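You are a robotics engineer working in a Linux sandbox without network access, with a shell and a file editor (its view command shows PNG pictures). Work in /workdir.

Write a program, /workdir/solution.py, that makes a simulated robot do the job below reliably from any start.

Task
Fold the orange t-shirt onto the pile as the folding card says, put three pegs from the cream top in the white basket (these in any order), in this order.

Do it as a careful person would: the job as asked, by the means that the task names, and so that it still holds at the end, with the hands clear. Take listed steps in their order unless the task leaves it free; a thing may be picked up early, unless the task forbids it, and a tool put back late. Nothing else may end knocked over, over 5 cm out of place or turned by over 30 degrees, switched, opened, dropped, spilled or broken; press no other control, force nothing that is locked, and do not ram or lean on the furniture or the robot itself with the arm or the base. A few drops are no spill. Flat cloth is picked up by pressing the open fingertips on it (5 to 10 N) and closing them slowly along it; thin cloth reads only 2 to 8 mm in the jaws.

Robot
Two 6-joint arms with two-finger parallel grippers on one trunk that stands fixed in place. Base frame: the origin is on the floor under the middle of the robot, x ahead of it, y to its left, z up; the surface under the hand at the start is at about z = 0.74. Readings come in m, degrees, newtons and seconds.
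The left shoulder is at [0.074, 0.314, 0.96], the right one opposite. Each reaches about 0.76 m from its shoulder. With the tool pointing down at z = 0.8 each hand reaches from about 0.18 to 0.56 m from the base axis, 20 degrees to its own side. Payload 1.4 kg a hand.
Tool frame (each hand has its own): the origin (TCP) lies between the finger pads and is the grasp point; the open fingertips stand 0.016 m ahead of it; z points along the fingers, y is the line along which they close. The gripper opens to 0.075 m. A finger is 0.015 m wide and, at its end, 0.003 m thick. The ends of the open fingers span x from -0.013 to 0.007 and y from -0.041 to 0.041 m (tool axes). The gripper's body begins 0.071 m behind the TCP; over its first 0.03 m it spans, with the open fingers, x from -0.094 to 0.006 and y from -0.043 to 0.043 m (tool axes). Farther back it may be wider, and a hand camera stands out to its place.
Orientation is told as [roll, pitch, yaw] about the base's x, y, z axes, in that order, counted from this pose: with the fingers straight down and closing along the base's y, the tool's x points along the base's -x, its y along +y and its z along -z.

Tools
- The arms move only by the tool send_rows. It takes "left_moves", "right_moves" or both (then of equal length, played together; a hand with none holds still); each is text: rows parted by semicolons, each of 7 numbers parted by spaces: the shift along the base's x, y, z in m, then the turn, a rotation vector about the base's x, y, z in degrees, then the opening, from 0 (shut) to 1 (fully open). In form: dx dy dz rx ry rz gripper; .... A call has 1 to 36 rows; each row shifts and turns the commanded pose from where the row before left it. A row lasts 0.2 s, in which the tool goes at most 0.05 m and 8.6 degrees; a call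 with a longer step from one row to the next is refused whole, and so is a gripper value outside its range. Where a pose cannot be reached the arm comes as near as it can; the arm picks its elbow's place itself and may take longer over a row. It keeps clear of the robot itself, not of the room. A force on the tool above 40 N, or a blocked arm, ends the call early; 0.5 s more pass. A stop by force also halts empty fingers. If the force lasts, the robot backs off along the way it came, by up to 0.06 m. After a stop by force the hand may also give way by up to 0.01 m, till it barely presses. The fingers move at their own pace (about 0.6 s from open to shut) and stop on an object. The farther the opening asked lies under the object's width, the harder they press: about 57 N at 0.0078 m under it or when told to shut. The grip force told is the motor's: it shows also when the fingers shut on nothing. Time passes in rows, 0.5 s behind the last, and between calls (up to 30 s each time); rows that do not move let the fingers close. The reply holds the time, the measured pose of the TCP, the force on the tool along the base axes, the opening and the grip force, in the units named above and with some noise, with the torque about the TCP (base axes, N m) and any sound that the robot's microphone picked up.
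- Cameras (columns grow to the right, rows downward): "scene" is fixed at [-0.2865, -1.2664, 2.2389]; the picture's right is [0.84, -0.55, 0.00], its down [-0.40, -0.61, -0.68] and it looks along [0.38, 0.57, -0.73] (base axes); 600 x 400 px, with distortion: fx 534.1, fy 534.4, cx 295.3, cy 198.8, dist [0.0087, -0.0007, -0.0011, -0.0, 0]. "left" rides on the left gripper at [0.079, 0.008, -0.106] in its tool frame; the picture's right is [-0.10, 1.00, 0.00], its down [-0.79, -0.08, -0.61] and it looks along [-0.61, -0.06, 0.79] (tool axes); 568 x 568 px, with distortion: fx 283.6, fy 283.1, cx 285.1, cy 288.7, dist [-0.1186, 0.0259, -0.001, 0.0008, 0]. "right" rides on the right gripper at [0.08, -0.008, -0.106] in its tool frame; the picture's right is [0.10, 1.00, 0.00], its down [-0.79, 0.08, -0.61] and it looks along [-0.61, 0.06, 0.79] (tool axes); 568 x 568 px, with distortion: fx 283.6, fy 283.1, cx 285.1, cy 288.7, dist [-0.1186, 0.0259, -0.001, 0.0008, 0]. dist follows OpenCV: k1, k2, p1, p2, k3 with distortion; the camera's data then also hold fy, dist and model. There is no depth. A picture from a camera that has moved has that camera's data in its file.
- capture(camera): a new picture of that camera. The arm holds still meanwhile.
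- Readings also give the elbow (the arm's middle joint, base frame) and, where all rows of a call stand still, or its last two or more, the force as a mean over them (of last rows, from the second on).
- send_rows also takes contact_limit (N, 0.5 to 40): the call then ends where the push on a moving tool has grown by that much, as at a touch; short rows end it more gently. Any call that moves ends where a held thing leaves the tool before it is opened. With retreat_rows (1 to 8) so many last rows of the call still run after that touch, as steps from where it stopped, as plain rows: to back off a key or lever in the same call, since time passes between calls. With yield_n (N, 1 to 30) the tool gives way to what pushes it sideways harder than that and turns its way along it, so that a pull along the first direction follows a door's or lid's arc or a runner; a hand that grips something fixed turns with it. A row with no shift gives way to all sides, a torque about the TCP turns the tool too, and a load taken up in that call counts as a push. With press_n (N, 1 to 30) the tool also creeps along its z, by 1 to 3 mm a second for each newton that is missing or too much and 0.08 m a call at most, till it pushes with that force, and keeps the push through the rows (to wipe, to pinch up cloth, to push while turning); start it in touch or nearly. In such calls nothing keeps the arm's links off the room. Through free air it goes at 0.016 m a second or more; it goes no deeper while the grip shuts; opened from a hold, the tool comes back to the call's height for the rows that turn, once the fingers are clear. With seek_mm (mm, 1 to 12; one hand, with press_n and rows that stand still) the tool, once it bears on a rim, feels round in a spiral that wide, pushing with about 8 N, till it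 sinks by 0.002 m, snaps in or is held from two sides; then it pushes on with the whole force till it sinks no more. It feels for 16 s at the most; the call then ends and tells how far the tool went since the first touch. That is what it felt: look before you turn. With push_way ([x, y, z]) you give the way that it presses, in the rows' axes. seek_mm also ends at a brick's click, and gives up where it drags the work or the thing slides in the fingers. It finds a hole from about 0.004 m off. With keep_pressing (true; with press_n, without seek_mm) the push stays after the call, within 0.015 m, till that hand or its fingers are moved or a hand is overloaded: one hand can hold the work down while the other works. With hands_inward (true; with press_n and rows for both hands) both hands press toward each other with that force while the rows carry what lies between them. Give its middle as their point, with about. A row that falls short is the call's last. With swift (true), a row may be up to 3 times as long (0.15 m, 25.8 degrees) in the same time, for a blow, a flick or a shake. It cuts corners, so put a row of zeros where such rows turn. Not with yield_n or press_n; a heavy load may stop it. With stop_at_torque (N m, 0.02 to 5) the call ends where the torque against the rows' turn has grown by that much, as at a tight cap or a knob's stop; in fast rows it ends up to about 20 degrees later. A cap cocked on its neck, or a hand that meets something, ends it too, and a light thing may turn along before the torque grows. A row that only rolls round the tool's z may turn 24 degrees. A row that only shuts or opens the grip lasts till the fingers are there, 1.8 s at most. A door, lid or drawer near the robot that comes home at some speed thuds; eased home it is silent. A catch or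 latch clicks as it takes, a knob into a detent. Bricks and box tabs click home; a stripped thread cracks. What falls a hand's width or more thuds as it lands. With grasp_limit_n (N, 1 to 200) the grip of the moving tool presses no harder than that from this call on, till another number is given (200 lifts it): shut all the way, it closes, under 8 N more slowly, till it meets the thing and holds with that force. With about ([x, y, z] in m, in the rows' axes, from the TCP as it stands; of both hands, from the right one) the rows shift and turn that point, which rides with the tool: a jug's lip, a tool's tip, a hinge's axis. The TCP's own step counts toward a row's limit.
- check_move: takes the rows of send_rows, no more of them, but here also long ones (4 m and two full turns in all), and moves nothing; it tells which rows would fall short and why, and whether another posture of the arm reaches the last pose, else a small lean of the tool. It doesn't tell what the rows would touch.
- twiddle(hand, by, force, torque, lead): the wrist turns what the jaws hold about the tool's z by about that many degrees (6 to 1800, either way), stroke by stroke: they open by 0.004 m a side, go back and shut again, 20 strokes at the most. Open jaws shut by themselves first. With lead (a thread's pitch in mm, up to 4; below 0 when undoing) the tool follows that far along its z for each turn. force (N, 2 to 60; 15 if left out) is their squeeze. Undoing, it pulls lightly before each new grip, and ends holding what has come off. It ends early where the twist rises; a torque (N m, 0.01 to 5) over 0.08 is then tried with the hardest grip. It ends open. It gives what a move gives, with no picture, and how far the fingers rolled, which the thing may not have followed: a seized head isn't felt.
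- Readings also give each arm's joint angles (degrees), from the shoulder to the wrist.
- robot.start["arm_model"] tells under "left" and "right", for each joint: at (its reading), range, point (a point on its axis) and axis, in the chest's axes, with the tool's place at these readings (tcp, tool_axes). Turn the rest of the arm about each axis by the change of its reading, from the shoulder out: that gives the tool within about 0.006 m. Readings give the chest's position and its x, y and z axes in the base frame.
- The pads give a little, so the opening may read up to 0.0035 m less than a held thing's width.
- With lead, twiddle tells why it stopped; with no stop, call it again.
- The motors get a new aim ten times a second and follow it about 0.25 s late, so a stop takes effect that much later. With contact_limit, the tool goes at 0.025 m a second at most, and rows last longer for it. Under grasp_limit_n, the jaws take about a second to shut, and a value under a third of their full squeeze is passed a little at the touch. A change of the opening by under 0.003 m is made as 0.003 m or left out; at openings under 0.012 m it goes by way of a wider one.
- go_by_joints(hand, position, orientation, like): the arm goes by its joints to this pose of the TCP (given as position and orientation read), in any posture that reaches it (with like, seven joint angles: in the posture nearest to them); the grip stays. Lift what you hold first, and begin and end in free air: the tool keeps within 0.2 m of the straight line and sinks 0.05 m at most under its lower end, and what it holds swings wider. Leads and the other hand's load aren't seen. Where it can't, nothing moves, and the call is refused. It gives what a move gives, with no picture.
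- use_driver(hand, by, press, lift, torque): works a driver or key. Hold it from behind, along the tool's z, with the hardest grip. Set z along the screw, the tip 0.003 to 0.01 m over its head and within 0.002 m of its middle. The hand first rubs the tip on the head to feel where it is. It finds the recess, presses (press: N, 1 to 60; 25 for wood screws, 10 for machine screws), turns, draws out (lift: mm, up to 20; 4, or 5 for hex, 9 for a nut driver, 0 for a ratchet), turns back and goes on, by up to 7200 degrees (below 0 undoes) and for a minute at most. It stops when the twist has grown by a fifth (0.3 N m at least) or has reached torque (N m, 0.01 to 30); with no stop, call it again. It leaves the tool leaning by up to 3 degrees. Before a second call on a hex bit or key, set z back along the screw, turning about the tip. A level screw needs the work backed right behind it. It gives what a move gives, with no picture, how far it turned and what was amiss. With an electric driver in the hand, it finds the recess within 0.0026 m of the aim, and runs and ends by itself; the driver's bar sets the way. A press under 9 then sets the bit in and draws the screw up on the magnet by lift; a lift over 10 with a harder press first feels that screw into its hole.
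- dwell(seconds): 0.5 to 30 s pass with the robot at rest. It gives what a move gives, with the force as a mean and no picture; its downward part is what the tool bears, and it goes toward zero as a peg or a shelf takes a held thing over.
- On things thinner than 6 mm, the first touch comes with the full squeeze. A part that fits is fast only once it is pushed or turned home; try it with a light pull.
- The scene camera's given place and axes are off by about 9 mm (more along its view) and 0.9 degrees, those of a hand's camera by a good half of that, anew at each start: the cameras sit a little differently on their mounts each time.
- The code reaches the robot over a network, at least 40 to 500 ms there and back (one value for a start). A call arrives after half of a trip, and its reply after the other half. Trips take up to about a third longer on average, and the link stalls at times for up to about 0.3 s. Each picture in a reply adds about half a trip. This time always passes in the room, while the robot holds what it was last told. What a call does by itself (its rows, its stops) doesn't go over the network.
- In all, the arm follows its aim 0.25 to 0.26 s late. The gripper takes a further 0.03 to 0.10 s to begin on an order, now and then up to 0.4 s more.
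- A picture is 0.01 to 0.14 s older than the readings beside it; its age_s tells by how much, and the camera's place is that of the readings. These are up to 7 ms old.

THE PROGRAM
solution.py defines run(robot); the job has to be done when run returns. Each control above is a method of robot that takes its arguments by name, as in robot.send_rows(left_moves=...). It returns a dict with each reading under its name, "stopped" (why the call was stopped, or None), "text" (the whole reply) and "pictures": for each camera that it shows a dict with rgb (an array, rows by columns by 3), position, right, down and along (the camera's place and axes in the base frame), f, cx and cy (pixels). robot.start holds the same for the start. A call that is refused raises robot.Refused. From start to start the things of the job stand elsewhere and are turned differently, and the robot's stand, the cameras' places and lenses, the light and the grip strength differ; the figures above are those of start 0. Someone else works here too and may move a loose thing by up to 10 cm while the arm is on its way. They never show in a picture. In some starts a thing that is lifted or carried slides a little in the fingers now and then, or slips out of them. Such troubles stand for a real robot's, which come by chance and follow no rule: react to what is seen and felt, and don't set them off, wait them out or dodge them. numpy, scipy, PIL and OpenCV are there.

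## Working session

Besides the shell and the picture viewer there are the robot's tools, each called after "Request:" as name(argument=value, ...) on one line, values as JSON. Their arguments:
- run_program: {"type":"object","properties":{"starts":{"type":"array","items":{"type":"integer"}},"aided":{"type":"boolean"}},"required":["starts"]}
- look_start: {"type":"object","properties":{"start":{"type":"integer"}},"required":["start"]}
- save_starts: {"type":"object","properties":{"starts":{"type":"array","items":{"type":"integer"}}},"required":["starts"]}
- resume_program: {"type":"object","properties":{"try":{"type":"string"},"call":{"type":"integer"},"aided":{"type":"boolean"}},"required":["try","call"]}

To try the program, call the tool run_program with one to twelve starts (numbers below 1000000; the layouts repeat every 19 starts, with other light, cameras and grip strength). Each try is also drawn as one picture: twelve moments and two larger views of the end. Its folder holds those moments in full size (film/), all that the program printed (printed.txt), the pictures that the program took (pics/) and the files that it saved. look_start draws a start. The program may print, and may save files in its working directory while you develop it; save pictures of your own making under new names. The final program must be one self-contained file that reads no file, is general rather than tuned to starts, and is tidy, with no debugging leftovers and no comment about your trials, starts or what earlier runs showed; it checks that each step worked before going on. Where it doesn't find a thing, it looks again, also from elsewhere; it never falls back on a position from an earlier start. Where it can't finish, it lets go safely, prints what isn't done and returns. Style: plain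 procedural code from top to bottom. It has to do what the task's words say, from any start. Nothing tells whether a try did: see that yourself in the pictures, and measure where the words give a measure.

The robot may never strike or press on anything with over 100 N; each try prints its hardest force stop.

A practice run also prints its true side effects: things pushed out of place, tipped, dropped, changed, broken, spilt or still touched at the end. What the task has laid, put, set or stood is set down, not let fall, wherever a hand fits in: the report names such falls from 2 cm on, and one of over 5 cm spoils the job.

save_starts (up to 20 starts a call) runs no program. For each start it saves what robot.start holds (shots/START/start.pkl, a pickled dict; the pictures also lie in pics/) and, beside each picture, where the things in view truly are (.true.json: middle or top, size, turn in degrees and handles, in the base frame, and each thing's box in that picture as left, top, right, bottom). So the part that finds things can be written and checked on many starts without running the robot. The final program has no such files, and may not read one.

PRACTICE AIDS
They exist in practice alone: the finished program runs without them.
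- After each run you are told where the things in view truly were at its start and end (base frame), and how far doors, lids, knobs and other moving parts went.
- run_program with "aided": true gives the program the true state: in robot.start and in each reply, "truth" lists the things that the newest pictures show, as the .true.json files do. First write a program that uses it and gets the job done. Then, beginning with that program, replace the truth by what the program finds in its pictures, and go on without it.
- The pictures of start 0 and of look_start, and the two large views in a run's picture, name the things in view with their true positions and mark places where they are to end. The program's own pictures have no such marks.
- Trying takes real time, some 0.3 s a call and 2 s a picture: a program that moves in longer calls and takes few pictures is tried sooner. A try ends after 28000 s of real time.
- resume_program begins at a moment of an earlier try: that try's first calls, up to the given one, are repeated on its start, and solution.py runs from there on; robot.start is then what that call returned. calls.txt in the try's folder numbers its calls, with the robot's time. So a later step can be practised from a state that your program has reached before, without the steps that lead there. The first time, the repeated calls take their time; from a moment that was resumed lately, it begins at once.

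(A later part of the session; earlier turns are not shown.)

```bash
cd /workdir; python3 - <<'E'
import pickle,glob,numpy as np
for r in sorted(glob.glob('runs/0[12]*')):
    try: L=pickle.load(open(r+'/log.pkl','rb'))
    except: continue
    for i,(n,kw,c) in enumerate(L):
        if n!='send_rows': continue
        for h in ('left','right'):
            if h+'_moves' not in kw: continue
            rows=np.array([[float(x) for x in s.split()] for s in kw[h+'_moves'].split(';')])
            prev=[x for x in L[:i] if h+'_width' in x[2]][-1]
            if rows[-1,6]==0 and prev[2][h+'_width']>0.02 and 0.0052<c[h+'_width']<0.0105 or (rows[-1,6]==0 and prev[2][h+'_width']>0.02 and c[h+'_width']>.001 and c[h+'_gripper_force']<35):
                nx=[x for x in L[i+1:] if h+'_width' in x[2]][:3]
                print(r[5:],i,h[0],'lim',kw.get('grasp_limit_n'),'rows',len(rows),'dt',round(c['t']-prev[2]['t'],1),c[h+'_width'],c[h+'_gripper_force'],(c['stopped'] or '')[:20],'->',[(x[1].get('grasp_limit_n'),x[2][h+'_width'],x[2][h+'_gripper_force']) for x in nx])
E
```

```text
011_start16 38 l lim None rows 4 dt 11.3 0.004 21.4  -> [(None, 0.004, 20.7), (None, 0.004, 20.7), (None, 0.022, 0.0)]
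011_start16 38 r lim None rows 4 dt 11.3 0.002 29.5  -> [(None, 0.002, 29.9), (None, 0.002, 30.4), (None, 0.022, 0.1)]
011_start16 49 r lim None rows 4 dt 6.7 0.0038 19.3  -> [(None, 0.0038, 19.3), (None, 0.0038, 19.0), (None, 0.0038, 19.2)]
011_start16 65 r lim None rows 4 dt 6.4 0.0084 32.2  -> [(None, 0.0084, 31.2), (None, 0.0084, 31.3), (None, 0.0084, 30.7)]
011_start18 19 r lim None rows 4 dt 6.9 0.0025 11.1  -> [(None, 0.0023, 10.3), (None, 0.0023, 10.3), (None, 0.0225, 0.0)]
011_start18 49 r lim None rows 4 dt 6.8 0.0042 18.5  -> [(None, 0.0042, 17.9), (None, 0.0042, 18.0), (None, 0.0042, 18.2)]
011_start37 21 r lim None rows 4 dt 7.1 0.0031 12.8  -> [(None, 0.0031, 12.0), (None, 0.0031, 13.0), (None, 0.0222, 0.0)]
011_start37 40 l lim None rows 4 dt 11.4 0.0043 17.2  -> [(None, 0.0043, 16.2), (None, 0.0043, 16.5), (None, 0.0222, 0.1)]
011_start37 40 r lim None rows 4 dt 11.4 0.0023 12.7  -> [(None, 0.0023, 12.4), (None, 0.0023, 12.4), (None, 0.0226, 0.0)]
011_start37 50 r lim None rows 4 dt 7.0 0.0035 16.0  -> [(None, 0.0035, 16.0), (None, 0.0035, 16.1), (None, 0.0035, 15.9)]
011_start37 67 r lim None rows 4 dt 7.0 0.0062 18.5  -> [(None, 0.0043, 55.4), (None, 0.0043, 55.8), (None, 0.0043, 55.6)]
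011_start56 21 r lim None rows 4 dt 2.6 0.0023 34.8  -> [(None, 0.0023, 33.9), (None, 0.0023, 34.5), (None, 0.0222, 0.1)]
011_start56 42 l lim None rows 4 dt 20.7 0.0031 13.9  -> [(None, 0.0031, 13.8), (None, 0.0031, 14.2), (None, 0.0222, 0.0)]
011_start56 42 r lim None rows 4 dt 20.7 0.0023 27.7  -> [(None, 0.002, 27.6), (None, 0.002, 27.6), (None, 0.0222, 0.1)]
011_start56 54 r lim None rows 4 dt 6.8 0.0023 28.3  -> [(None, 0.0023, 28.5), (None, 0.0023, 28.5), (None, 0.0023, 28.5)]
011_start56 72 r lim None rows 4 dt 6.7 0.0074 26.2  -> [(None, 0.0074, 25.5), (None, 0.0074, 25.7), (None, 0.0074, 25.2)]
011_start6 22 r lim None rows 4 dt 6.9 0.0034 12.7  -> [(None, 0.0032, 12.7), (None, 0.0032, 12.3), (None, 0.0222, 0.0)]
011_start6 41 l lim None rows 4 dt 11.5 0.0034 16.7  -> [(None, 0.0034, 16.0), (None, 0.0034, 16.3), (None, 0.0224, 0.0)]
011_start6 41 r lim None rows 4 dt 11.5 0.0022 14.7  -> [(None, 0.0022, 14.4), (None, 0.0022, 14.7), (None, 0.0221, 0.1)]
011_start6 53 r lim None rows 4 dt 6.8 0.0025 21.2  -> [(None, 0.0025, 21.3), (None, 0.0025, 21.4), (None, 0.0025, 21.4)]
011_start75 38 r lim None rows 4 dt 11.5 0.0024 16.6  -> [(None, 0.0024, 17.6), (None, 0.0024, 16.8), (None, 0.0224, 0.0)]
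011_start75 65 r lim None rows 4 dt 6.5 0.0061 23.8  -> [(None, 0.0061, 22.7), (None, 0.0061, 23.1), (None, 0.0061, 22.6)]
013_start113 25 r lim None rows 4 dt 6.8 0.0023 8.6  -> [(None, 0.0023, 8.6), (None, 0.0023, 8.4), (None, 0.0223, 0.0)]
013_start113 42 r lim None rows 4 dt 11.5 0.0025 10.6  -> [(None, 0.0025, 9.3), (None, 0.0025, 10.5), (None, 0.0227, 0.2)]
013_start113 64 r lim None rows 4 dt 6.9 0.004 16.8  -> [(None, 0.004, 16.4), (None, 0.004, 16.3), (None, 0.0229, 0.1)]
013_start113 75 r lim None rows 10 dt 0.9 0.0538 0.0  -> [(None, 0.0, 32.6), (None, 0.0, 33.2), (None, 0.0, 32.8)]
013_start17 24 l lim None rows 4 dt 7.0 0.0026 19.7  -> [(None, 0.0024, 17.9), (None, 0.0024, 18.0), (None, 0.0226, 0.1)]
013_start17 45 l lim None rows 4 dt 6.8 0.0017 28.0  -> [(None, 0.0017, 28.3), (None, 0.0017, 28.5), (None, 0.0226, 0.0)]
013_start17 83 r lim None rows 7 dt 7.4 0.0036 21.0  -> [(None, 0.0031, 19.3), (None, 0.0026, 17.0), (None, 0.0026, 16.5)]
013_start19 24 l lim None rows 4 dt 6.9 0.0037 24.0  -> [(None, 0.0037, 23.0), (None, 0.0037, 23.3), (None, 0.0226, 0.1)]
013_start19 43 l lim None rows 4 dt 16.1 0.0026 10.1  -> [(None, 0.0026, 10.2), (None, 0.0026, 9.6), (None, 0.0226, 0.1)]
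013_start19 43 r lim None rows 4 dt 16.1 0.0041 19.2  -> [(None, 0.0041, 18.8), (None, 0.0041, 19.3), (None, 0.0222, 0.0)]
013_start19 63 l lim None rows 4 dt 7.0 0.0078 9.6  -> [(None, 0.0078, 7.9), (None, 0.0078, 7.5), (None, 0.0078, 7.4)]
013_start35 26 r lim None rows 4 dt 6.6 0.0026 22.1  -> [(None, 0.0026, 21.2), (None, 0.0026, 21.8), (None, 0.0224, 0.0)]
013_start35 49 l lim None rows 4 dt 6.9 0.0036 18.0  -> [(None, 0.0036, 17.7), (None, 0.0036, 18.2), (None, 0.0224, 0.1)]
013_start35 49 r lim None rows 4 dt 6.9 0.002 31.9  -> [(None, 0.002, 31.6), (None, 0.002, 31.0), (None, 0.0228, 0.0)]
013_start35 88 r lim None rows 7 dt 7.5 0.004 10.9  -> [(None, 0.004, 10.3), (None, 0.0036, 9.9), (None, 0.0036, 10.0)]
013_start94 24 l lim None rows 4 dt 7.6 0.0034 22.8  -> [(None, 0.0034, 22.6), (None, 0.0034, 23.1), (None, 0.0224, 0.1)]
013_start94 24 r lim None rows 4 dt 7.6 0.0025 34.2  -> [(None, 0.0025, 33.7), (None, 0.0025, 34.0), (None, 0.0224, 0.1)]
013_start94 43 l lim None rows 4 dt 11.6 0.0038 18.0  -> [(None, 0.0038, 17.2), (None, 0.0038, 17.6), (None, 0.0228, 0.0)]
013_start94 43 r lim None rows 4 dt 11.6 0.0027 11.4  -> [(None, 0.0027, 11.2), (None, 0.0027, 10.9), (None, 0.0226, 0.0)]
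013_start94 74 r lim None rows 8 dt 1.6 0.0509 0.0  -> [(None, 0.0, 43.3), (None, 0.0, 42.8), (None, 0.0, 43.0)]
016_start113 8 r lim None rows 4 dt 6.6 0.007 27.9  -> [(None, 0.0067, 25.3), (None, 0.0065, 25.1), (None, 0.0065, 25.4)]
017_start132 23 r lim None rows 4 dt 6.8 0.0026 7.6  -> [(None, 0.0026, 7.7), (None, 0.0026, 7.4), (None, 0.0226, 0.1)]
017_start132 43 r lim None rows 4 dt 6.8 0.0023 14.3  -> [(None, 0.0023, 14.5), (None, 0.0023, 14.0), (None, 0.0223, 0.0)]
017_start27 45 l lim None rows 4 dt 11.5 0.0039 20.7  -> [(None, 0.0039, 19.6), (None, 0.0039, 20.2), (None, 0.023, 0.0)]
017_start27 65 r lim None rows 4 dt 6.8 0.0028 25.0  -> [(None, 0.0028, 25.0), (None, 0.0028, 24.4), (None, 0.0227, 0.0)]
017_start34 23 r lim None rows 4 dt 6.9 0.0029 9.9  -> [(None, 0.0027, 9.7), (None, 0.0027, 9.6), (None, 0.0227, 0.2)]
017_start34 64 l lim None rows 4 dt 6.8 0.0029 19.5  -> [(None, 0.0027, 19.0), (None, 0.0027, 19.2), (None, 0.0227, 0.0)]
017_start34 85 r lim None rows 4 dt 11.4 0.0061 29.1  -> [(None, 0.0052, 53.3), (None, 0.0052, 54.2), (None, 0.005, 54.1)]
017_start36 25 l lim None rows 4 dt 2.8 0.0023 33.6  -> [(None, 0.0023, 33.3), (None, 0.0023, 33.2), (None, 0.0224, 0.0)]
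017_start36 65 l lim None rows 4 dt 2.7 0.0021 30.3  -> [(None, 0.002, 29.3), (None, 0.002, 30.2), (None, 0.022, 0.0)]
017_start38 67 r lim None rows 4 dt 6.8 0.0034 15.9  -> [(None, 0.0033, 15.4), (None, 0.0033, 15.6), (None, 0.0223, 0.1)]
017_start38 89 r lim None rows 4 dt 1.6 0.0078 37.1  -> [(None, 0.0075, 36.3), (None, 0.0075, 36.6), (None, 0.0075, 35.8)]
017_start60 25 l lim None rows 4 dt 6.8 0.0035 34.7  -> [(None, 0.0035, 34.1), (None, 0.0035, 34.5), (None, 0.0225, 0.1)]
017_start60 25 r lim None rows 4 dt 6.8 0.0032 23.3  -> [(None, 0.0032, 23.1), (None, 0.0032, 23.6), (None, 0.0223, 0.0)]
017_start60 44 l lim None rows 4 dt 11.4 0.0035 16.1  -> [(None, 0.0032, 14.9), (None, 0.0032, 14.8), (None, 0.0223, 0.1)]
017_start60 44 r lim None rows 4 dt 11.4 0.0023 9.6  -> [(None, 0.0023, 8.7), (None, 0.0023, 8.0), (None, 0.0223, 0.1)]
017_start60 67 l lim None rows 4 dt 6.8 0.003 18.5  -> [(None, 0.0025, 16.6), (None, 0.0025, 16.9), (None, 0.0225, 0.0)]
018_start27 31 r lim 50 rows 1 dt 5.7 0.0036 7.8  -> [(None, 0.0036, 7.2), (None, 0.0227, 0.0), (None, 0.0745, 0.0)]
018_start40 31 l lim 50 rows 1 dt 5.6 0.0043 9.4  -> [(None, 0.0041, 9.0), (None, 0.0221, 0.0), (None, 0.0749, 0.0)]
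018_start40 31 r lim 50 rows 1 dt 5.6 0.006 5.3  -> [(None, 0.0031, 50.9), (None, 0.0221, 0.1), (None, 0.0746, 0.1)]
018_start40 84 r lim 50 rows 1 dt 1.2 0.0058 51.0  -> [(None, 0.0055, 50.8), (None, 0.0055, 51.0), (None, 0.0055, 50.9)]
018_start60 84 r lim 50 rows 1 dt 1.0 0.0053 53.0  -> [(None, 0.0051, 52.7), (None, 0.0051, 52.9), (None, 0.0051, 53.1)]
019_start27 50 l lim 50 rows 1 dt 5.7 0.005 12.8  -> [(55, 0.005, 12.6), (None, 0.0048, 11.0), (None, 0.0048, 11.1)]
019_start27 148 l lim 30 rows 1 dt 1.9 0.0162 26.7  -> [(None, 0.014, 26.4), (None, 0.014, 26.3), (None, 0.014, 26.1)]
019_start27 160 l lim 30 rows 1 dt 2.1 0.0137 27.0  -> [(None, 0.0137, 27.2), (None, 0.0137, 26.8), (None, 0.0137, 26.8)]
019_start27 173 r lim 30 rows 1 dt 1.9 0.0162 27.1  -> [(None, 0.0137, 26.7), (None, 0.0137, 26.5), (None, 0.0137, 26.4)]
019_start27 185 l lim 30 rows 1 dt 2.1 0.0146 28.1  -> [(None, 0.0154, 0.6), (None, 0.0143, 26.8), (None, 0.0143, 26.1)]
019_start33 100 r lim 50 rows 1 dt 1.9 0.0067 49.7  -> [(None, 0.0065, 49.2), (None, 0.0065, 49.1), (None, 0.0065, 49.3)]
019_start33 136 l lim 30 rows 1 dt 2.1 0.0137 29.4  -> [(None, 0.0137, 30.3), (None, 0.0137, 29.7), (None, 0.0137, 29.3)]
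019_start33 148 l lim 30 rows 1 dt 2.2 0.0146 30.1  -> [(None, 0.0146, 30.0), (None, 0.0146, 29.2), (None, 0.0146, 29.2)]
019_start33 161 r lim 30 rows 1 dt 2.6 0.0139 29.6  -> [(None, 0.0139, 29.1), (None, 0.0137, 29.2), (None, 0.0137, 28.6)]
019_start33 173 l lim 30 rows 1 dt 2.3 0.0144 29.1  -> [(None, 0.0142, 29.0), (None, 0.0142, 28.8), (None, 0.0142, 29.0)]
019_start36 32 r lim 50 rows 1 dt 5.8 0.004 10.9  -> [(55, 0.004, 10.7), (None, 0.0039, 10.2), (None, 0.0039, 10.5)]
019_start36 80 r lim 50 rows 1 dt 5.8 0.0053 8.9  -> [(55, 0.0053, 8.9), (None, 0.0023, 52.9), (None, 0.0023, 53.0)]
019_start36 144 l lim 30 rows 1 dt 2.3 0.0137 26.6  -> [(None, 0.0137, 26.5), (None, 0.0137, 26.7), (None, 0.0137, 26.8)]
019_start36 156 l lim 30 rows 1 dt 2.2 0.0137 27.6  -> [(None, 0.0137, 27.9), (None, 0.0137, 27.6), (None, 0.0137, 27.6)]
019_start36 169 r lim 30 rows 1 dt 2.4 0.0137 31.6  -> [(None, 0.0137, 30.8), (None, 0.0137, 30.9), (None, 0.0137, 31.9)]
019_start36 208 l lim 30 rows 1 dt 2.2 0.0139 30.4  -> [(None, 0.0139, 30.2), (None, 0.0139, 30.9), (None, 0.0139, 30.0)]
019_start38 101 r lim 50 rows 1 dt 1.8 0.0057 54.1  -> [(None, 0.0056, 53.5), (None, 0.0056, 53.7), (None, 0.0056, 54.2)]
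019_start38 137 l lim 30 rows 1 dt 0.9 0.0376 2.9 stopped in row 1 (le -> [(None, 0.0417, 0.2), (None, 0.0417, 0.1), (None, 0.0417, 0.0)]
019_start38 155 l lim 30 rows 1 dt 2.0 0.0137 28.1  -> [(None, 0.0137, 27.7), (None, 0.0137, 27.8), (None, 0.0137, 27.3)]
019_start38 167 l lim 30 rows 1 dt 2.0 0.0139 26.8  -> [(None, 0.0139, 26.2), (None, 0.0139, 26.5), (None, 0.0139, 26.8)]
019_start38 199 r lim 30 rows 1 dt 1.8 0.015 28.2  -> [(None, 0.015, 27.6), (None, 0.0145, 28.4), (None, 0.0145, 28.2)]
019_start38 211 l lim 30 rows 1 dt 2.0 0.0137 28.8  -> [(None, 0.0137, 27.6), (None, 0.0137, 28.0), (None, 0.0137, 27.7)]
019_start40 97 r lim 50 rows 1 dt 1.1 0.0058 51.4  -> [(None, 0.0055, 51.3), (None, 0.0055, 50.6), (None, 0.0055, 51.2)]
019_start40 133 l lim 30 rows 1 dt 2.2 0.0142 27.5  -> [(None, 0.0142, 27.5), (None, 0.0142, 28.2), (None, 0.0142, 27.3)]
019_start40 145 l lim 30 rows 1 dt 1.8 0.0142 28.5  -> [(None, 0.0142, 28.6), (None, 0.0142, 28.3), (None, 0.0139, 27.3)]
019_start40 158 r lim 30 rows 1 dt 1.8 0.0146 26.7  -> [(None, 0.0144, 30.5), (None, 0.0144, 30.2), (None, 0.0144, 29.5)]
019_start40 172 l lim 30 rows 1 dt 1.7 0.0137 26.2  -> [(None, 0.0137, 25.9), (None, 0.0137, 26.2), (None, 0.0137, 25.5)]
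019_start60 96 r lim 50 rows 1 dt 1.0 0.0053 53.1  -> [(None, 0.0053, 52.8), (None, 0.0053, 53.2), (None, 0.0053, 52.8)]
019_start60 132 l lim 30 rows 1 dt 1.8 0.015 26.1  -> [(None, 0.0147, 31.1), (None, 0.0147, 30.7), (None, 0.0147, 30.6)]
019_start60 144 l lim 30 rows 1 dt 2.0 0.0136 27.9  -> [(None, 0.0136, 27.3), (None, 0.0136, 27.6), (None, 0.0136, 28.0)]
019_start60 157 r lim 30 rows 1 dt 1.7 0.0159 30.1  -> [(None, 0.0136, 28.6), (None, 0.0136, 28.9), (None, 0.0136, 29.0)]
019_start60 169 l lim 30 rows 1 dt 2.0 0.0143 26.4  -> [(None, 0.0143, 26.5), (None, 0.0143, 26.0), (None, 0.0143, 26.1)]
020_start20 53 r lim 50 rows 1 dt 5.6 0.0047 10.3  -> [(200, 0.0047, 9.8), (None, 0.0047, 10.7), (None, 0.0047, 10.0)]
020_start20 90 l lim 50 rows 1 dt 5.6 0.0062 11.6  -> [(200, 0.0062, 11.9), (None, 0.004, 51.0), (None, 0.022, 0.1)]
020_start20 144 l lim 30 rows 1 dt 1.8 0.014 27.9  -> [(None, 0.014, 27.9), (None, 0.014, 27.8), (None, 0.014, 27.7)]
020_start20 161 l lim 30 rows 1 dt 1.8 0.0137 27.5  -> [(None, 0.0137, 27.9), (None, 0.0137, 27.6), (None, 0.0137, 27.3)]
020_start20 183 r lim 30 rows 1 dt 1.9 0.0147 30.4  -> [(None, 0.0147, 30.5), (None, 0.0144, 28.7), (None, 0.0144, 28.4)]
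020_start20 200 l lim 30 rows 1 dt 1.9 0.0141 27.4  -> [(None, 0.0141, 26.7), (None, 0.0141, 26.6), (None, 0.0141, 27.4)]
020_start24 37 r lim 50 rows 1 dt 5.8 0.0022 15.3  -> [(200, 0.0022, 15.4), (None, 0.0022, 15.6), (None, 0.0224, 0.0)]
020_start24 54 l lim 50 rows 1 dt 5.8 0.0034 19.5  -> [(200, 0.0034, 19.5), (None, 0.0034, 18.6), (None, 0.0224, 0.0)]
020_start26 135 l lim 30 rows 1 dt 2.4 0.0138 27.4  -> [(None, 0.0138, 27.8), (None, 0.0138, 27.3), (None, 0.0138, 27.6)]
020_start26 152 l lim 30 rows 1 dt 2.2 0.0144 27.3  -> [(None, 0.0144, 26.9), (None, 0.0144, 27.1), (None, 0.0144, 27.1)]
020_start26 170 r lim 30 rows 1 dt 2.2 0.0134 27.6  -> [(None, 0.0134, 27.4), (None, 0.0134, 27.4), (None, 0.0134, 27.6)]
020_start26 187 l lim 30 rows 1 dt 2.0 0.0144 28.3  -> [(None, 0.0144, 28.2), (None, 0.0144, 28.4), (None, 0.0144, 28.5)]
020_start29 82 r lim 50 rows 1 dt 1.1 0.006 49.8  -> [(None, 0.0058, 50.3), (None, 0.0058, 50.1), (None, 0.0056, 50.1)]
020_start29 111 l lim 30 rows 1 dt 2.0 0.014 26.1  -> [(None, 0.014, 26.4), (None, 0.014, 26.6), (None, 0.014, 25.9)]
020_start29 128 l lim 30 rows 1 dt 2.1 0.0136 28.2  -> [(None, 0.0136, 28.4), (None, 0.0136, 27.5), (None, 0.0136, 28.0)]
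020_start29 146 r lim 30 rows 1 dt 1.9 0.0136 27.6  -> [(None, 0.0136, 27.9), (None, 0.0136, 27.9), (None, 0.0136, 27.5)]
020_start29 163 l lim 30 rows 1 dt 1.9 0.014 28.7  -> [(None, 0.014, 28.5), (None, 0.014, 28.4), (None, 0.014, 27.5)]
020_start31 128 l lim 30 rows 1 dt 2.3 0.0139 27.1  -> [(None, 0.0139, 26.4), (None, 0.0139, 27.1), (None, 0.0139, 27.1)]
020_start31 145 l lim 30 rows 1 dt 2.3 0.0142 26.3  -> [(None, 0.0142, 26.2), (None, 0.0142, 26.2), (None, 0.0142, 25.7)]
020_start31 163 r lim 30 rows 1 dt 2.2 0.0136 27.2  -> [(None, 0.0136, 27.2), (None, 0.0136, 27.1), (None, 0.0136, 27.0)]
020_start31 180 l lim 30 rows 1 dt 2.3 0.0139 26.8  -> [(None, 0.0139, 27.6), (None, 0.0139, 26.7), (None, 0.0139, 26.8)]
020_start42 83 r lim 50 rows 1 dt 2.0 0.0059 50.7  -> [(None, 0.0055, 49.8), (None, 0.0055, 49.4), (None, 0.0055, 49.5)]
020_start42 120 l lim 30 rows 1 dt 2.4 0.014 27.4  -> [(None, 0.014, 27.7), (None, 0.014, 27.7), (None, 0.014, 27.7)]
020_start42 137 l lim 30 rows 1 dt 2.2 0.014 30.5  -> [(None, 0.014, 30.5), (None, 0.014, 30.5), (None, 0.014, 30.3)]
020_start42 182 r lim 30 rows 1 dt 2.9 0.0117 25.0  -> [(None, 0.0, 0.1), (None, 0.0, 0.1), (None, 0.0, 0.0)]
020_start42 210 r lim 30 rows 1 dt 2.3 0.0109 27.2  -> [(None, 0.0109, 27.2), (None, 0.0109, 26.1), (None, 0.0109, 26.3)]
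020_start42 227 l lim 30 rows 1 dt 2.2 0.0113 25.1  -> [(None, 0.0113, 25.8), (None, 0.0113, 26.2), (None, 0.0113, 25.7)]
021_start43 37 r lim 50 rows 1 dt 5.6 0.0035 6.1  -> [(200, 0.0035, 5.7), (None, 0.002, 50.0), (None, 0.0229, 0.0)]
021_start43 54 l lim 50 rows 1 dt 5.6 0.0041 16.9  -> [(200, 0.0041, 17.6), (None, 0.0041, 16.3), (None, 0.022, 0.0)]
021_start45 149 l lim 30 rows 1 dt 2.1 0.0133 28.0  -> [(None, 0.0133, 28.4), (None, 0.0133, 28.2), (None, 0.0133, 27.9)]
021_start45 166 l lim 30 rows 1 dt 2.3 0.0146 26.3  -> [(None, 0.0146, 26.3), (None, 0.0145, 26.0), (None, 0.0145, 26.6)]
021_start45 184 r lim 30 rows 1 dt 2.2 0.0132 26.4  -> [(None, 0.0132, 26.3), (None, 0.0132, 26.1), (None, 0.0132, 24.7)]
021_start45 201 l lim 30 rows 1 dt 2.3 0.0136 27.2  -> [(None, 0.0136, 27.3), (None, 0.0136, 27.1), (None, 0.0136, 27.7)]
021_start47 150 l lim 30 rows 1 dt 2.0 0.0137 29.3  -> [(None, 0.0137, 28.9), (None, 0.0137, 28.7), (None, 0.0137, 29.2)]
021_start47 168 l lim 30 rows 1 dt 2.2 0.014 29.1  -> [(None, 0.014, 28.9), (None, 0.014, 29.7), (None, 0.014, 29.4)]
021_start47 186 r lim 30 rows 1 dt 2.0 0.0146 27.5  -> [(None, 0.0146, 27.6), (None, 0.0146, 27.5), (None, 0.0146, 27.2)]
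021_start47 203 l lim 30 rows 1 dt 2.0 0.014 29.7  -> [(None, 0.014, 29.5), (None, 0.014, 29.1), (None, 0.014, 29.7)]
021_start48 82 r lim 50 rows 1 dt 1.8 0.0065 37.8  -> [(None, 0.0062, 37.1), (None, 0.0059, 36.3), (None, 0.0059, 36.1)]
021_start48 132 l lim 30 rows 1 dt 1.9 0.0135 28.8  -> [(None, 0.0135, 28.7), (None, 0.0135, 28.7), (None, 0.0135, 29.3)]
021_start48 149 l lim 30 rows 1 dt 1.9 0.014 26.6  -> [(None, 0.014, 26.5), (None, 0.014, 25.8), (None, 0.014, 26.3)]
021_start48 167 r lim 30 rows 1 dt 2.0 0.0138 25.8  -> [(None, 0.0138, 26.4), (None, 0.0138, 26.3), (None, 0.0138, 26.6)]
021_start48 184 l lim 30 rows 1 dt 1.9 0.0143 27.3  -> [(None, 0.0143, 27.6), (None, 0.0143, 27.2), (None, 0.0143, 27.2)]
021_start51 98 r lim 50 rows 1 dt 2.0 0.0053 55.7  -> [(None, 0.0053, 55.1), (None, 0.0053, 55.2), (None, 0.0053, 54.4)]
021_start51 148 l lim 30 rows 1 dt 1.8 0.0151 29.6  -> [(None, 0.0151, 29.3), (None, 0.0151, 29.3), (None, 0.0151, 29.4)]
021_start51 165 l lim 30 rows 1 dt 2.4 0.0146 28.1  -> [(None, 0.0146, 28.0), (None, 0.0146, 27.6), (None, 0.0146, 27.6)]
021_start51 183 r lim 30 rows 1 dt 2.0 0.0146 29.2  -> [(None, 0.0146, 29.6), (None, 0.0146, 29.0), (None, 0.0146, 29.9)]
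021_start51 200 l lim 30 rows 1 dt 1.8 0.0143 30.5  -> [(None, 0.0143, 30.8), (None, 0.0143, 30.4), (None, 0.0143, 30.9)]
021_start54 82 r lim 50 rows 1 dt 1.8 0.0053 52.3  -> [(None, 0.0051, 51.3), (None, 0.0049, 51.4), (None, 0.0049, 51.0)]
021_start54 130 l lim 30 rows 1 dt 2.0 0.0148 26.6  -> [(None, 0.0148, 27.4), (None, 0.0148, 26.9), (None, 0.0148, 26.6)]
021_start54 148 l lim 30 rows 1 dt 1.2 0.0153 27.6  -> [(None, 0.0143, 27.5), (None, 0.0143, 27.8), (None, 0.0143, 27.2)]
021_start54 166 r lim 30 rows 1 dt 2.0 0.0139 28.3  -> [(None, 0.0139, 28.1), (None, 0.0139, 28.2), (None, 0.0139, 28.8)]
021_start54 184 l lim 30 rows 1 dt 2.2 0.0136 28.7  -> [(None, 0.0136, 28.5), (None, 0.0136, 27.9), (None, 0.0136, 28.5)]
022_start21 88 r lim 50 rows 1 dt 1.6 0.0066 29.8  -> [(None, 0.0063, 27.6), (None, 0.0063, 27.6), (None, 0.0066, 27.6)]
022_start21 117 l lim 30 rows 1 dt 2.3 0.0136 30.0  -> [(None, 0.0136, 29.9), (None, 0.0136, 29.9), (None, 0.0136, 30.0)]
022_start21 134 l lim 30 rows 1 dt 1.8 0.014 27.7  -> [(None, 0.014, 28.2), (None, 0.014, 27.4), (None, 0.014, 27.6)]
022_start21 152 r lim 30 rows 1 dt 1.8 0.0147 26.1  -> [(None, 0.0143, 30.4), (None, 0.0143, 30.2), (None, 0.0143, 30.4)]
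022_start21 169 l lim 30 rows 1 dt 1.9 0.014 27.5  -> [(None, 0.014, 27.0), (None, 0.014, 26.8), (None, 0.014, 26.8)]
022_start28 81 r lim 50 rows 1 dt 2.5 0.0074 47.8  -> [(None, 0.0072, 47.0), (None, 0.0072, 47.0), (None, 0.0072, 47.1)]
022_start28 110 l lim 30 rows 1 dt 2.2 0.0134 26.2  -> [(None, 0.0134, 26.8), (None, 0.0134, 26.4), (None, 0.0134, 26.2)]
022_start28 127 l lim 30 rows 1 dt 2.2 0.0143 27.2  -> [(None, 0.0143, 27.3), (None, 0.0143, 28.1), (None, 0.0143, 27.2)]
022_start28 146 r lim 30 rows 1 dt 1.8 0.0143 28.9  -> [(None, 0.0143, 29.2), (None, 0.0143, 28.5), (None, 0.0143, 29.0)]
022_start28 163 l lim 30 rows 1 dt 2.3 0.0139 29.0  -> [(None, 0.0139, 29.3), (None, 0.0139, 30.0), (None, 0.0139, 29.3)]
022_start32 82 r lim 50 rows 1 dt 2.2 0.0083 45.4  -> [(None, 0.0079, 46.9), (None, 0.0079, 46.5), (None, 0.0079, 45.9)]
022_start32 112 l lim 30 rows 1 dt 1.4 0.0145 31.1  -> [(None, 0.0142, 29.5), (None, 0.0142, 28.7), (None, 0.0142, 29.2)]
022_start32 129 l lim 30 rows 1 dt 1.9 0.0139 29.3  -> [(None, 0.0139, 29.0), (None, 0.0139, 29.7), (None, 0.0139, 29.7)]
022_start32 147 r lim 30 rows 1 dt 1.9 0.0145 27.1  -> [(None, 0.0145, 26.8), (None, 0.0145, 26.8), (None, 0.0145, 26.9)]
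022_start32 164 l lim 30 rows 1 dt 2.2 0.0142 29.5  -> [(None, 0.0142, 30.2), (None, 0.0142, 29.9), (None, 0.0142, 30.0)]
022_start50 74 r lim 50 rows 1 dt 5.6 0.0072 9.9  -> [(200, 0.0072, 9.6), (None, 0.0042, 55.0), (None, 0.0222, 0.0)]
022_start50 94 r lim 50 rows 1 dt 1.9 0.0086 41.4  -> [(None, 0.0085, 39.9), (None, 0.0085, 39.6), (None, 0.0083, 39.5)]
022_start50 123 l lim 30 rows 1 dt 2.1 0.0138 27.1  -> [(None, 0.0138, 26.7), (None, 0.0138, 26.4), (None, 0.0138, 26.5)]
022_start50 140 l lim 30 rows 1 dt 2.0 0.0138 27.0  -> [(None, 0.0141, 0.1), (None, 0.0, 42.7), (None, 0.0, 42.2)]
022_start50 165 l lim 30 rows 1 dt 2.0 0.0138 28.9  -> [(None, 0.0138, 30.0), (None, 0.0138, 28.7), (None, 0.0138, 29.0)]
022_start50 183 r lim 30 rows 1 dt 2.0 0.0136 27.5  -> [(None, 0.0136, 27.2), (None, 0.0136, 26.7), (None, 0.0134, 26.9)]
022_start50 200 l lim 30 rows 1 dt 2.0 0.0136 27.4  -> [(None, 0.0136, 26.9), (None, 0.0136, 27.7), (None, 0.0136, 27.4)]
022_start62 53 l lim 50 rows 1 dt 5.6 0.0041 18.4  -> [(200, 0.0041, 18.0), (None, 0.0041, 16.8), (None, 0.0221, 0.1)]
022_start62 88 r lim 50 rows 1 dt 5.6 0.0067 16.8  -> [(200, 0.0067, 17.8), (None, 0.0063, 15.3), (None, 0.0063, 15.4)]
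022_start62 120 l lim 30 rows 1 dt 1.8 0.0124 27.7  -> [(None, 0.0124, 26.6), (None, 0.0124, 27.0), (None, 0.0122, 26.8)]
022_start62 137 l lim 30 rows 1 dt 1.8 0.0137 26.9  -> [(None, 0.0137, 27.0), (None, 0.0137, 27.0), (None, 0.0137, 26.9)]
022_start62 155 r lim 30 rows 1 dt 1.6 0.0151 29.4  -> [(None, 0.0151, 29.5), (None, 0.0151, 29.1), (None, 0.0151, 29.5)]
022_start62 174 l lim 30 rows 1 dt 1.9 0.014 28.3  -> [(None, 0.014, 27.9), (None, 0.014, 27.9), (None, 0.014, 28.4)]
022_start64 81 r lim 50 rows 1 dt 2.2 0.0088 40.9  -> [(None, 0.0084, 49.6), (None, 0.0082, 49.1), (None, 0.0082, 48.7)]
022_start64 110 l lim 30 rows 1 dt 2.0 0.0134 27.6  -> [(None, 0.0134, 27.7), (None, 0.0134, 27.5), (None, 0.0134, 27.4)]
022_start64 127 l lim 30 rows 1 dt 2.0 0.0147 25.5  -> [(None, 0.0145, 27.7), (None, 0.0145, 28.4), (None, 0.0145, 27.2)]
022_start64 145 r lim 30 rows 1 dt 2.0 0.013 26.9  -> [(None, 0.013, 25.9), (None, 0.013, 26.3), (None, 0.013, 26.2)]
022_start64 162 l lim 30 rows 1 dt 2.0 0.0139 29.3  -> [(None, 0.0139, 29.8), (None, 0.0139, 29.8), (None, 0.0139, 29.7)]
023_start21 71 l lim 50 rows 1 dt 5.6 0.0035 5.2  -> [(200, 0.0035, 5.5), (None, 0.0021, 51.1), (None, 0.0021, 51.1)]
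023_start21 86 r lim 50 rows 1 dt 1.8 0.0077 36.6  -> [(None, 0.007, 33.8), (None, 0.007, 33.9), (None, 0.007, 34.2)]
023_start28 80 r lim 50 rows 1 dt 2.2 0.0066 49.3  -> [(None, 0.0064, 47.5), (None, 0.0062, 48.1), (None, 0.0064, 48.3)]
023_start32 77 r lim 50 rows 1 dt 2.0 0.0073 46.2  -> [(None, 0.0073, 50.7), (None, 0.0073, 50.6), (None, 0.0073, 51.2)]
023_start50 37 r lim 50 rows 1 dt 5.7 0.0046 15.6  -> [(200, 0.0046, 15.9), (None, 0.0045, 15.0), (None, 0.0226, 0.0)]
023_start50 59 l lim 50 rows 1 dt 5.6 0.0029 9.4  -> [(200, 0.0029, 9.1), (None, 0.0026, 7.3), (None, 0.0226, 0.0)]
023_start50 76 l lim 50 rows 1 dt 5.6 0.0066 15.7  -> [(200, 0.0066, 15.3), (None, 0.0062, 13.4), (None, 0.0064, 14.0)]
023_start50 76 r lim 50 rows 1 dt 5.6 0.0048 7.8  -> [(200, 0.0048, 8.5), (None, 0.0045, 5.3), (None, 0.0045, 6.0)]
023_start50 91 r lim 50 rows 1 dt 5.6 0.0083 25.8  -> [(None, 0.008, 24.6), (None, 0.008, 24.6), (None, 0.0082, 25.4)]
023_start62 38 r lim 50 rows 1 dt 1.5 0.002 33.7  -> [(None, 0.002, 33.4), (None, 0.023, 0.1), (None, 0.0751, 0.0)]
023_start62 79 l lim 50 rows 1 dt 5.6 0.0065 9.0  -> [(200, 0.0065, 8.9), (None, 0.0058, 5.8), (None, 0.0058, 5.2)]
023_start62 79 r lim 50 rows 1 dt 5.6 0.0036 15.9  -> [(200, 0.0036, 16.1), (None, 0.0034, 15.8), (None, 0.0034, 15.8)]
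023_start62 94 r lim 50 rows 1 dt 1.8 0.0076 31.9  -> [(None, 0.0072, 30.9), (None, 0.0072, 30.9), (None, 0.0074, 31.0)]
023_start64 77 r lim 50 rows 1 dt 2.0 0.0071 48.1  -> [(None, 0.0069, 46.9), (None, 0.0069, 46.9), (None, 0.0069, 47.5)]
024_start19 64 l lim 50 rows 1 dt 2.1 0.0056 51.4  -> [(None, 0.0056, 50.9), (None, 0.0056, 50.1), (None, 0.0226, 0.1)]
024_start22 116 r lim 50 rows 1 dt 5.5 0.0045 14.1  -> [(200, 0.0045, 14.5), (None, 0.0045, 14.7), (None, 0.0045, 15.1)]
024_start26 137 l lim 50 rows 1 dt 2.2 0.0058 49.9  -> [(None, 0.0058, 49.8), (None, 0.0058, 50.1), (None, 0.0058, 49.9)]
024_start29 62 l lim 50 rows 1 dt 5.7 0.0064 17.4  -> [(200, 0.0064, 16.5), (None, 0.0062, 16.5), (None, 0.0062, 16.2)]
024_start29 121 l lim 50 rows 1 dt 1.9 0.0062 29.5  -> [(None, 0.0062, 29.4), (None, 0.0062, 29.8), (None, 0.0062, 29.6)]
024_start29 126 r lim 50 rows 1 dt 5.6 0.0056 5.6  -> [(200, 0.0056, 6.7), (None, 0.0032, 50.0), (None, 0.0032, 50.2)]
024_start31 53 l lim 50 rows 1 dt 5.9 0.0023 21.0  -> [(200, 0.0023, 21.8), (None, 0.0023, 21.0), (None, 0.0223, 0.0)]
024_start31 70 l lim 50 rows 1 dt 5.9 0.0064 17.0  -> [(200, 0.0064, 16.8), (None, 0.0061, 13.9), (None, 0.0043, 55.0)]
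024_start31 70 r lim 50 rows 1 dt 5.9 0.007 8.8  -> [(200, 0.007, 9.2), (None, 0.0038, 55.3), (None, 0.0038, 55.3)]
024_start31 114 l lim 50 rows 1 dt 5.9 0.0046 6.2  -> [(200, 0.0046, 6.1), (None, 0.0531, 0.1), (None, 0.0531, 0.1)]
024_start31 130 l lim 50 rows 1 dt 5.9 0.0064 12.0  -> [(200, 0.0064, 11.7), (None, 0.0064, 11.0), (None, 0.0064, 11.9)]
024_start35 107 l lim 50 rows 1 dt 2.1 0.0053 53.8  -> [(None, 0.0053, 54.3), (None, 0.0053, 53.9), (None, 0.0053, 52.9)]
```

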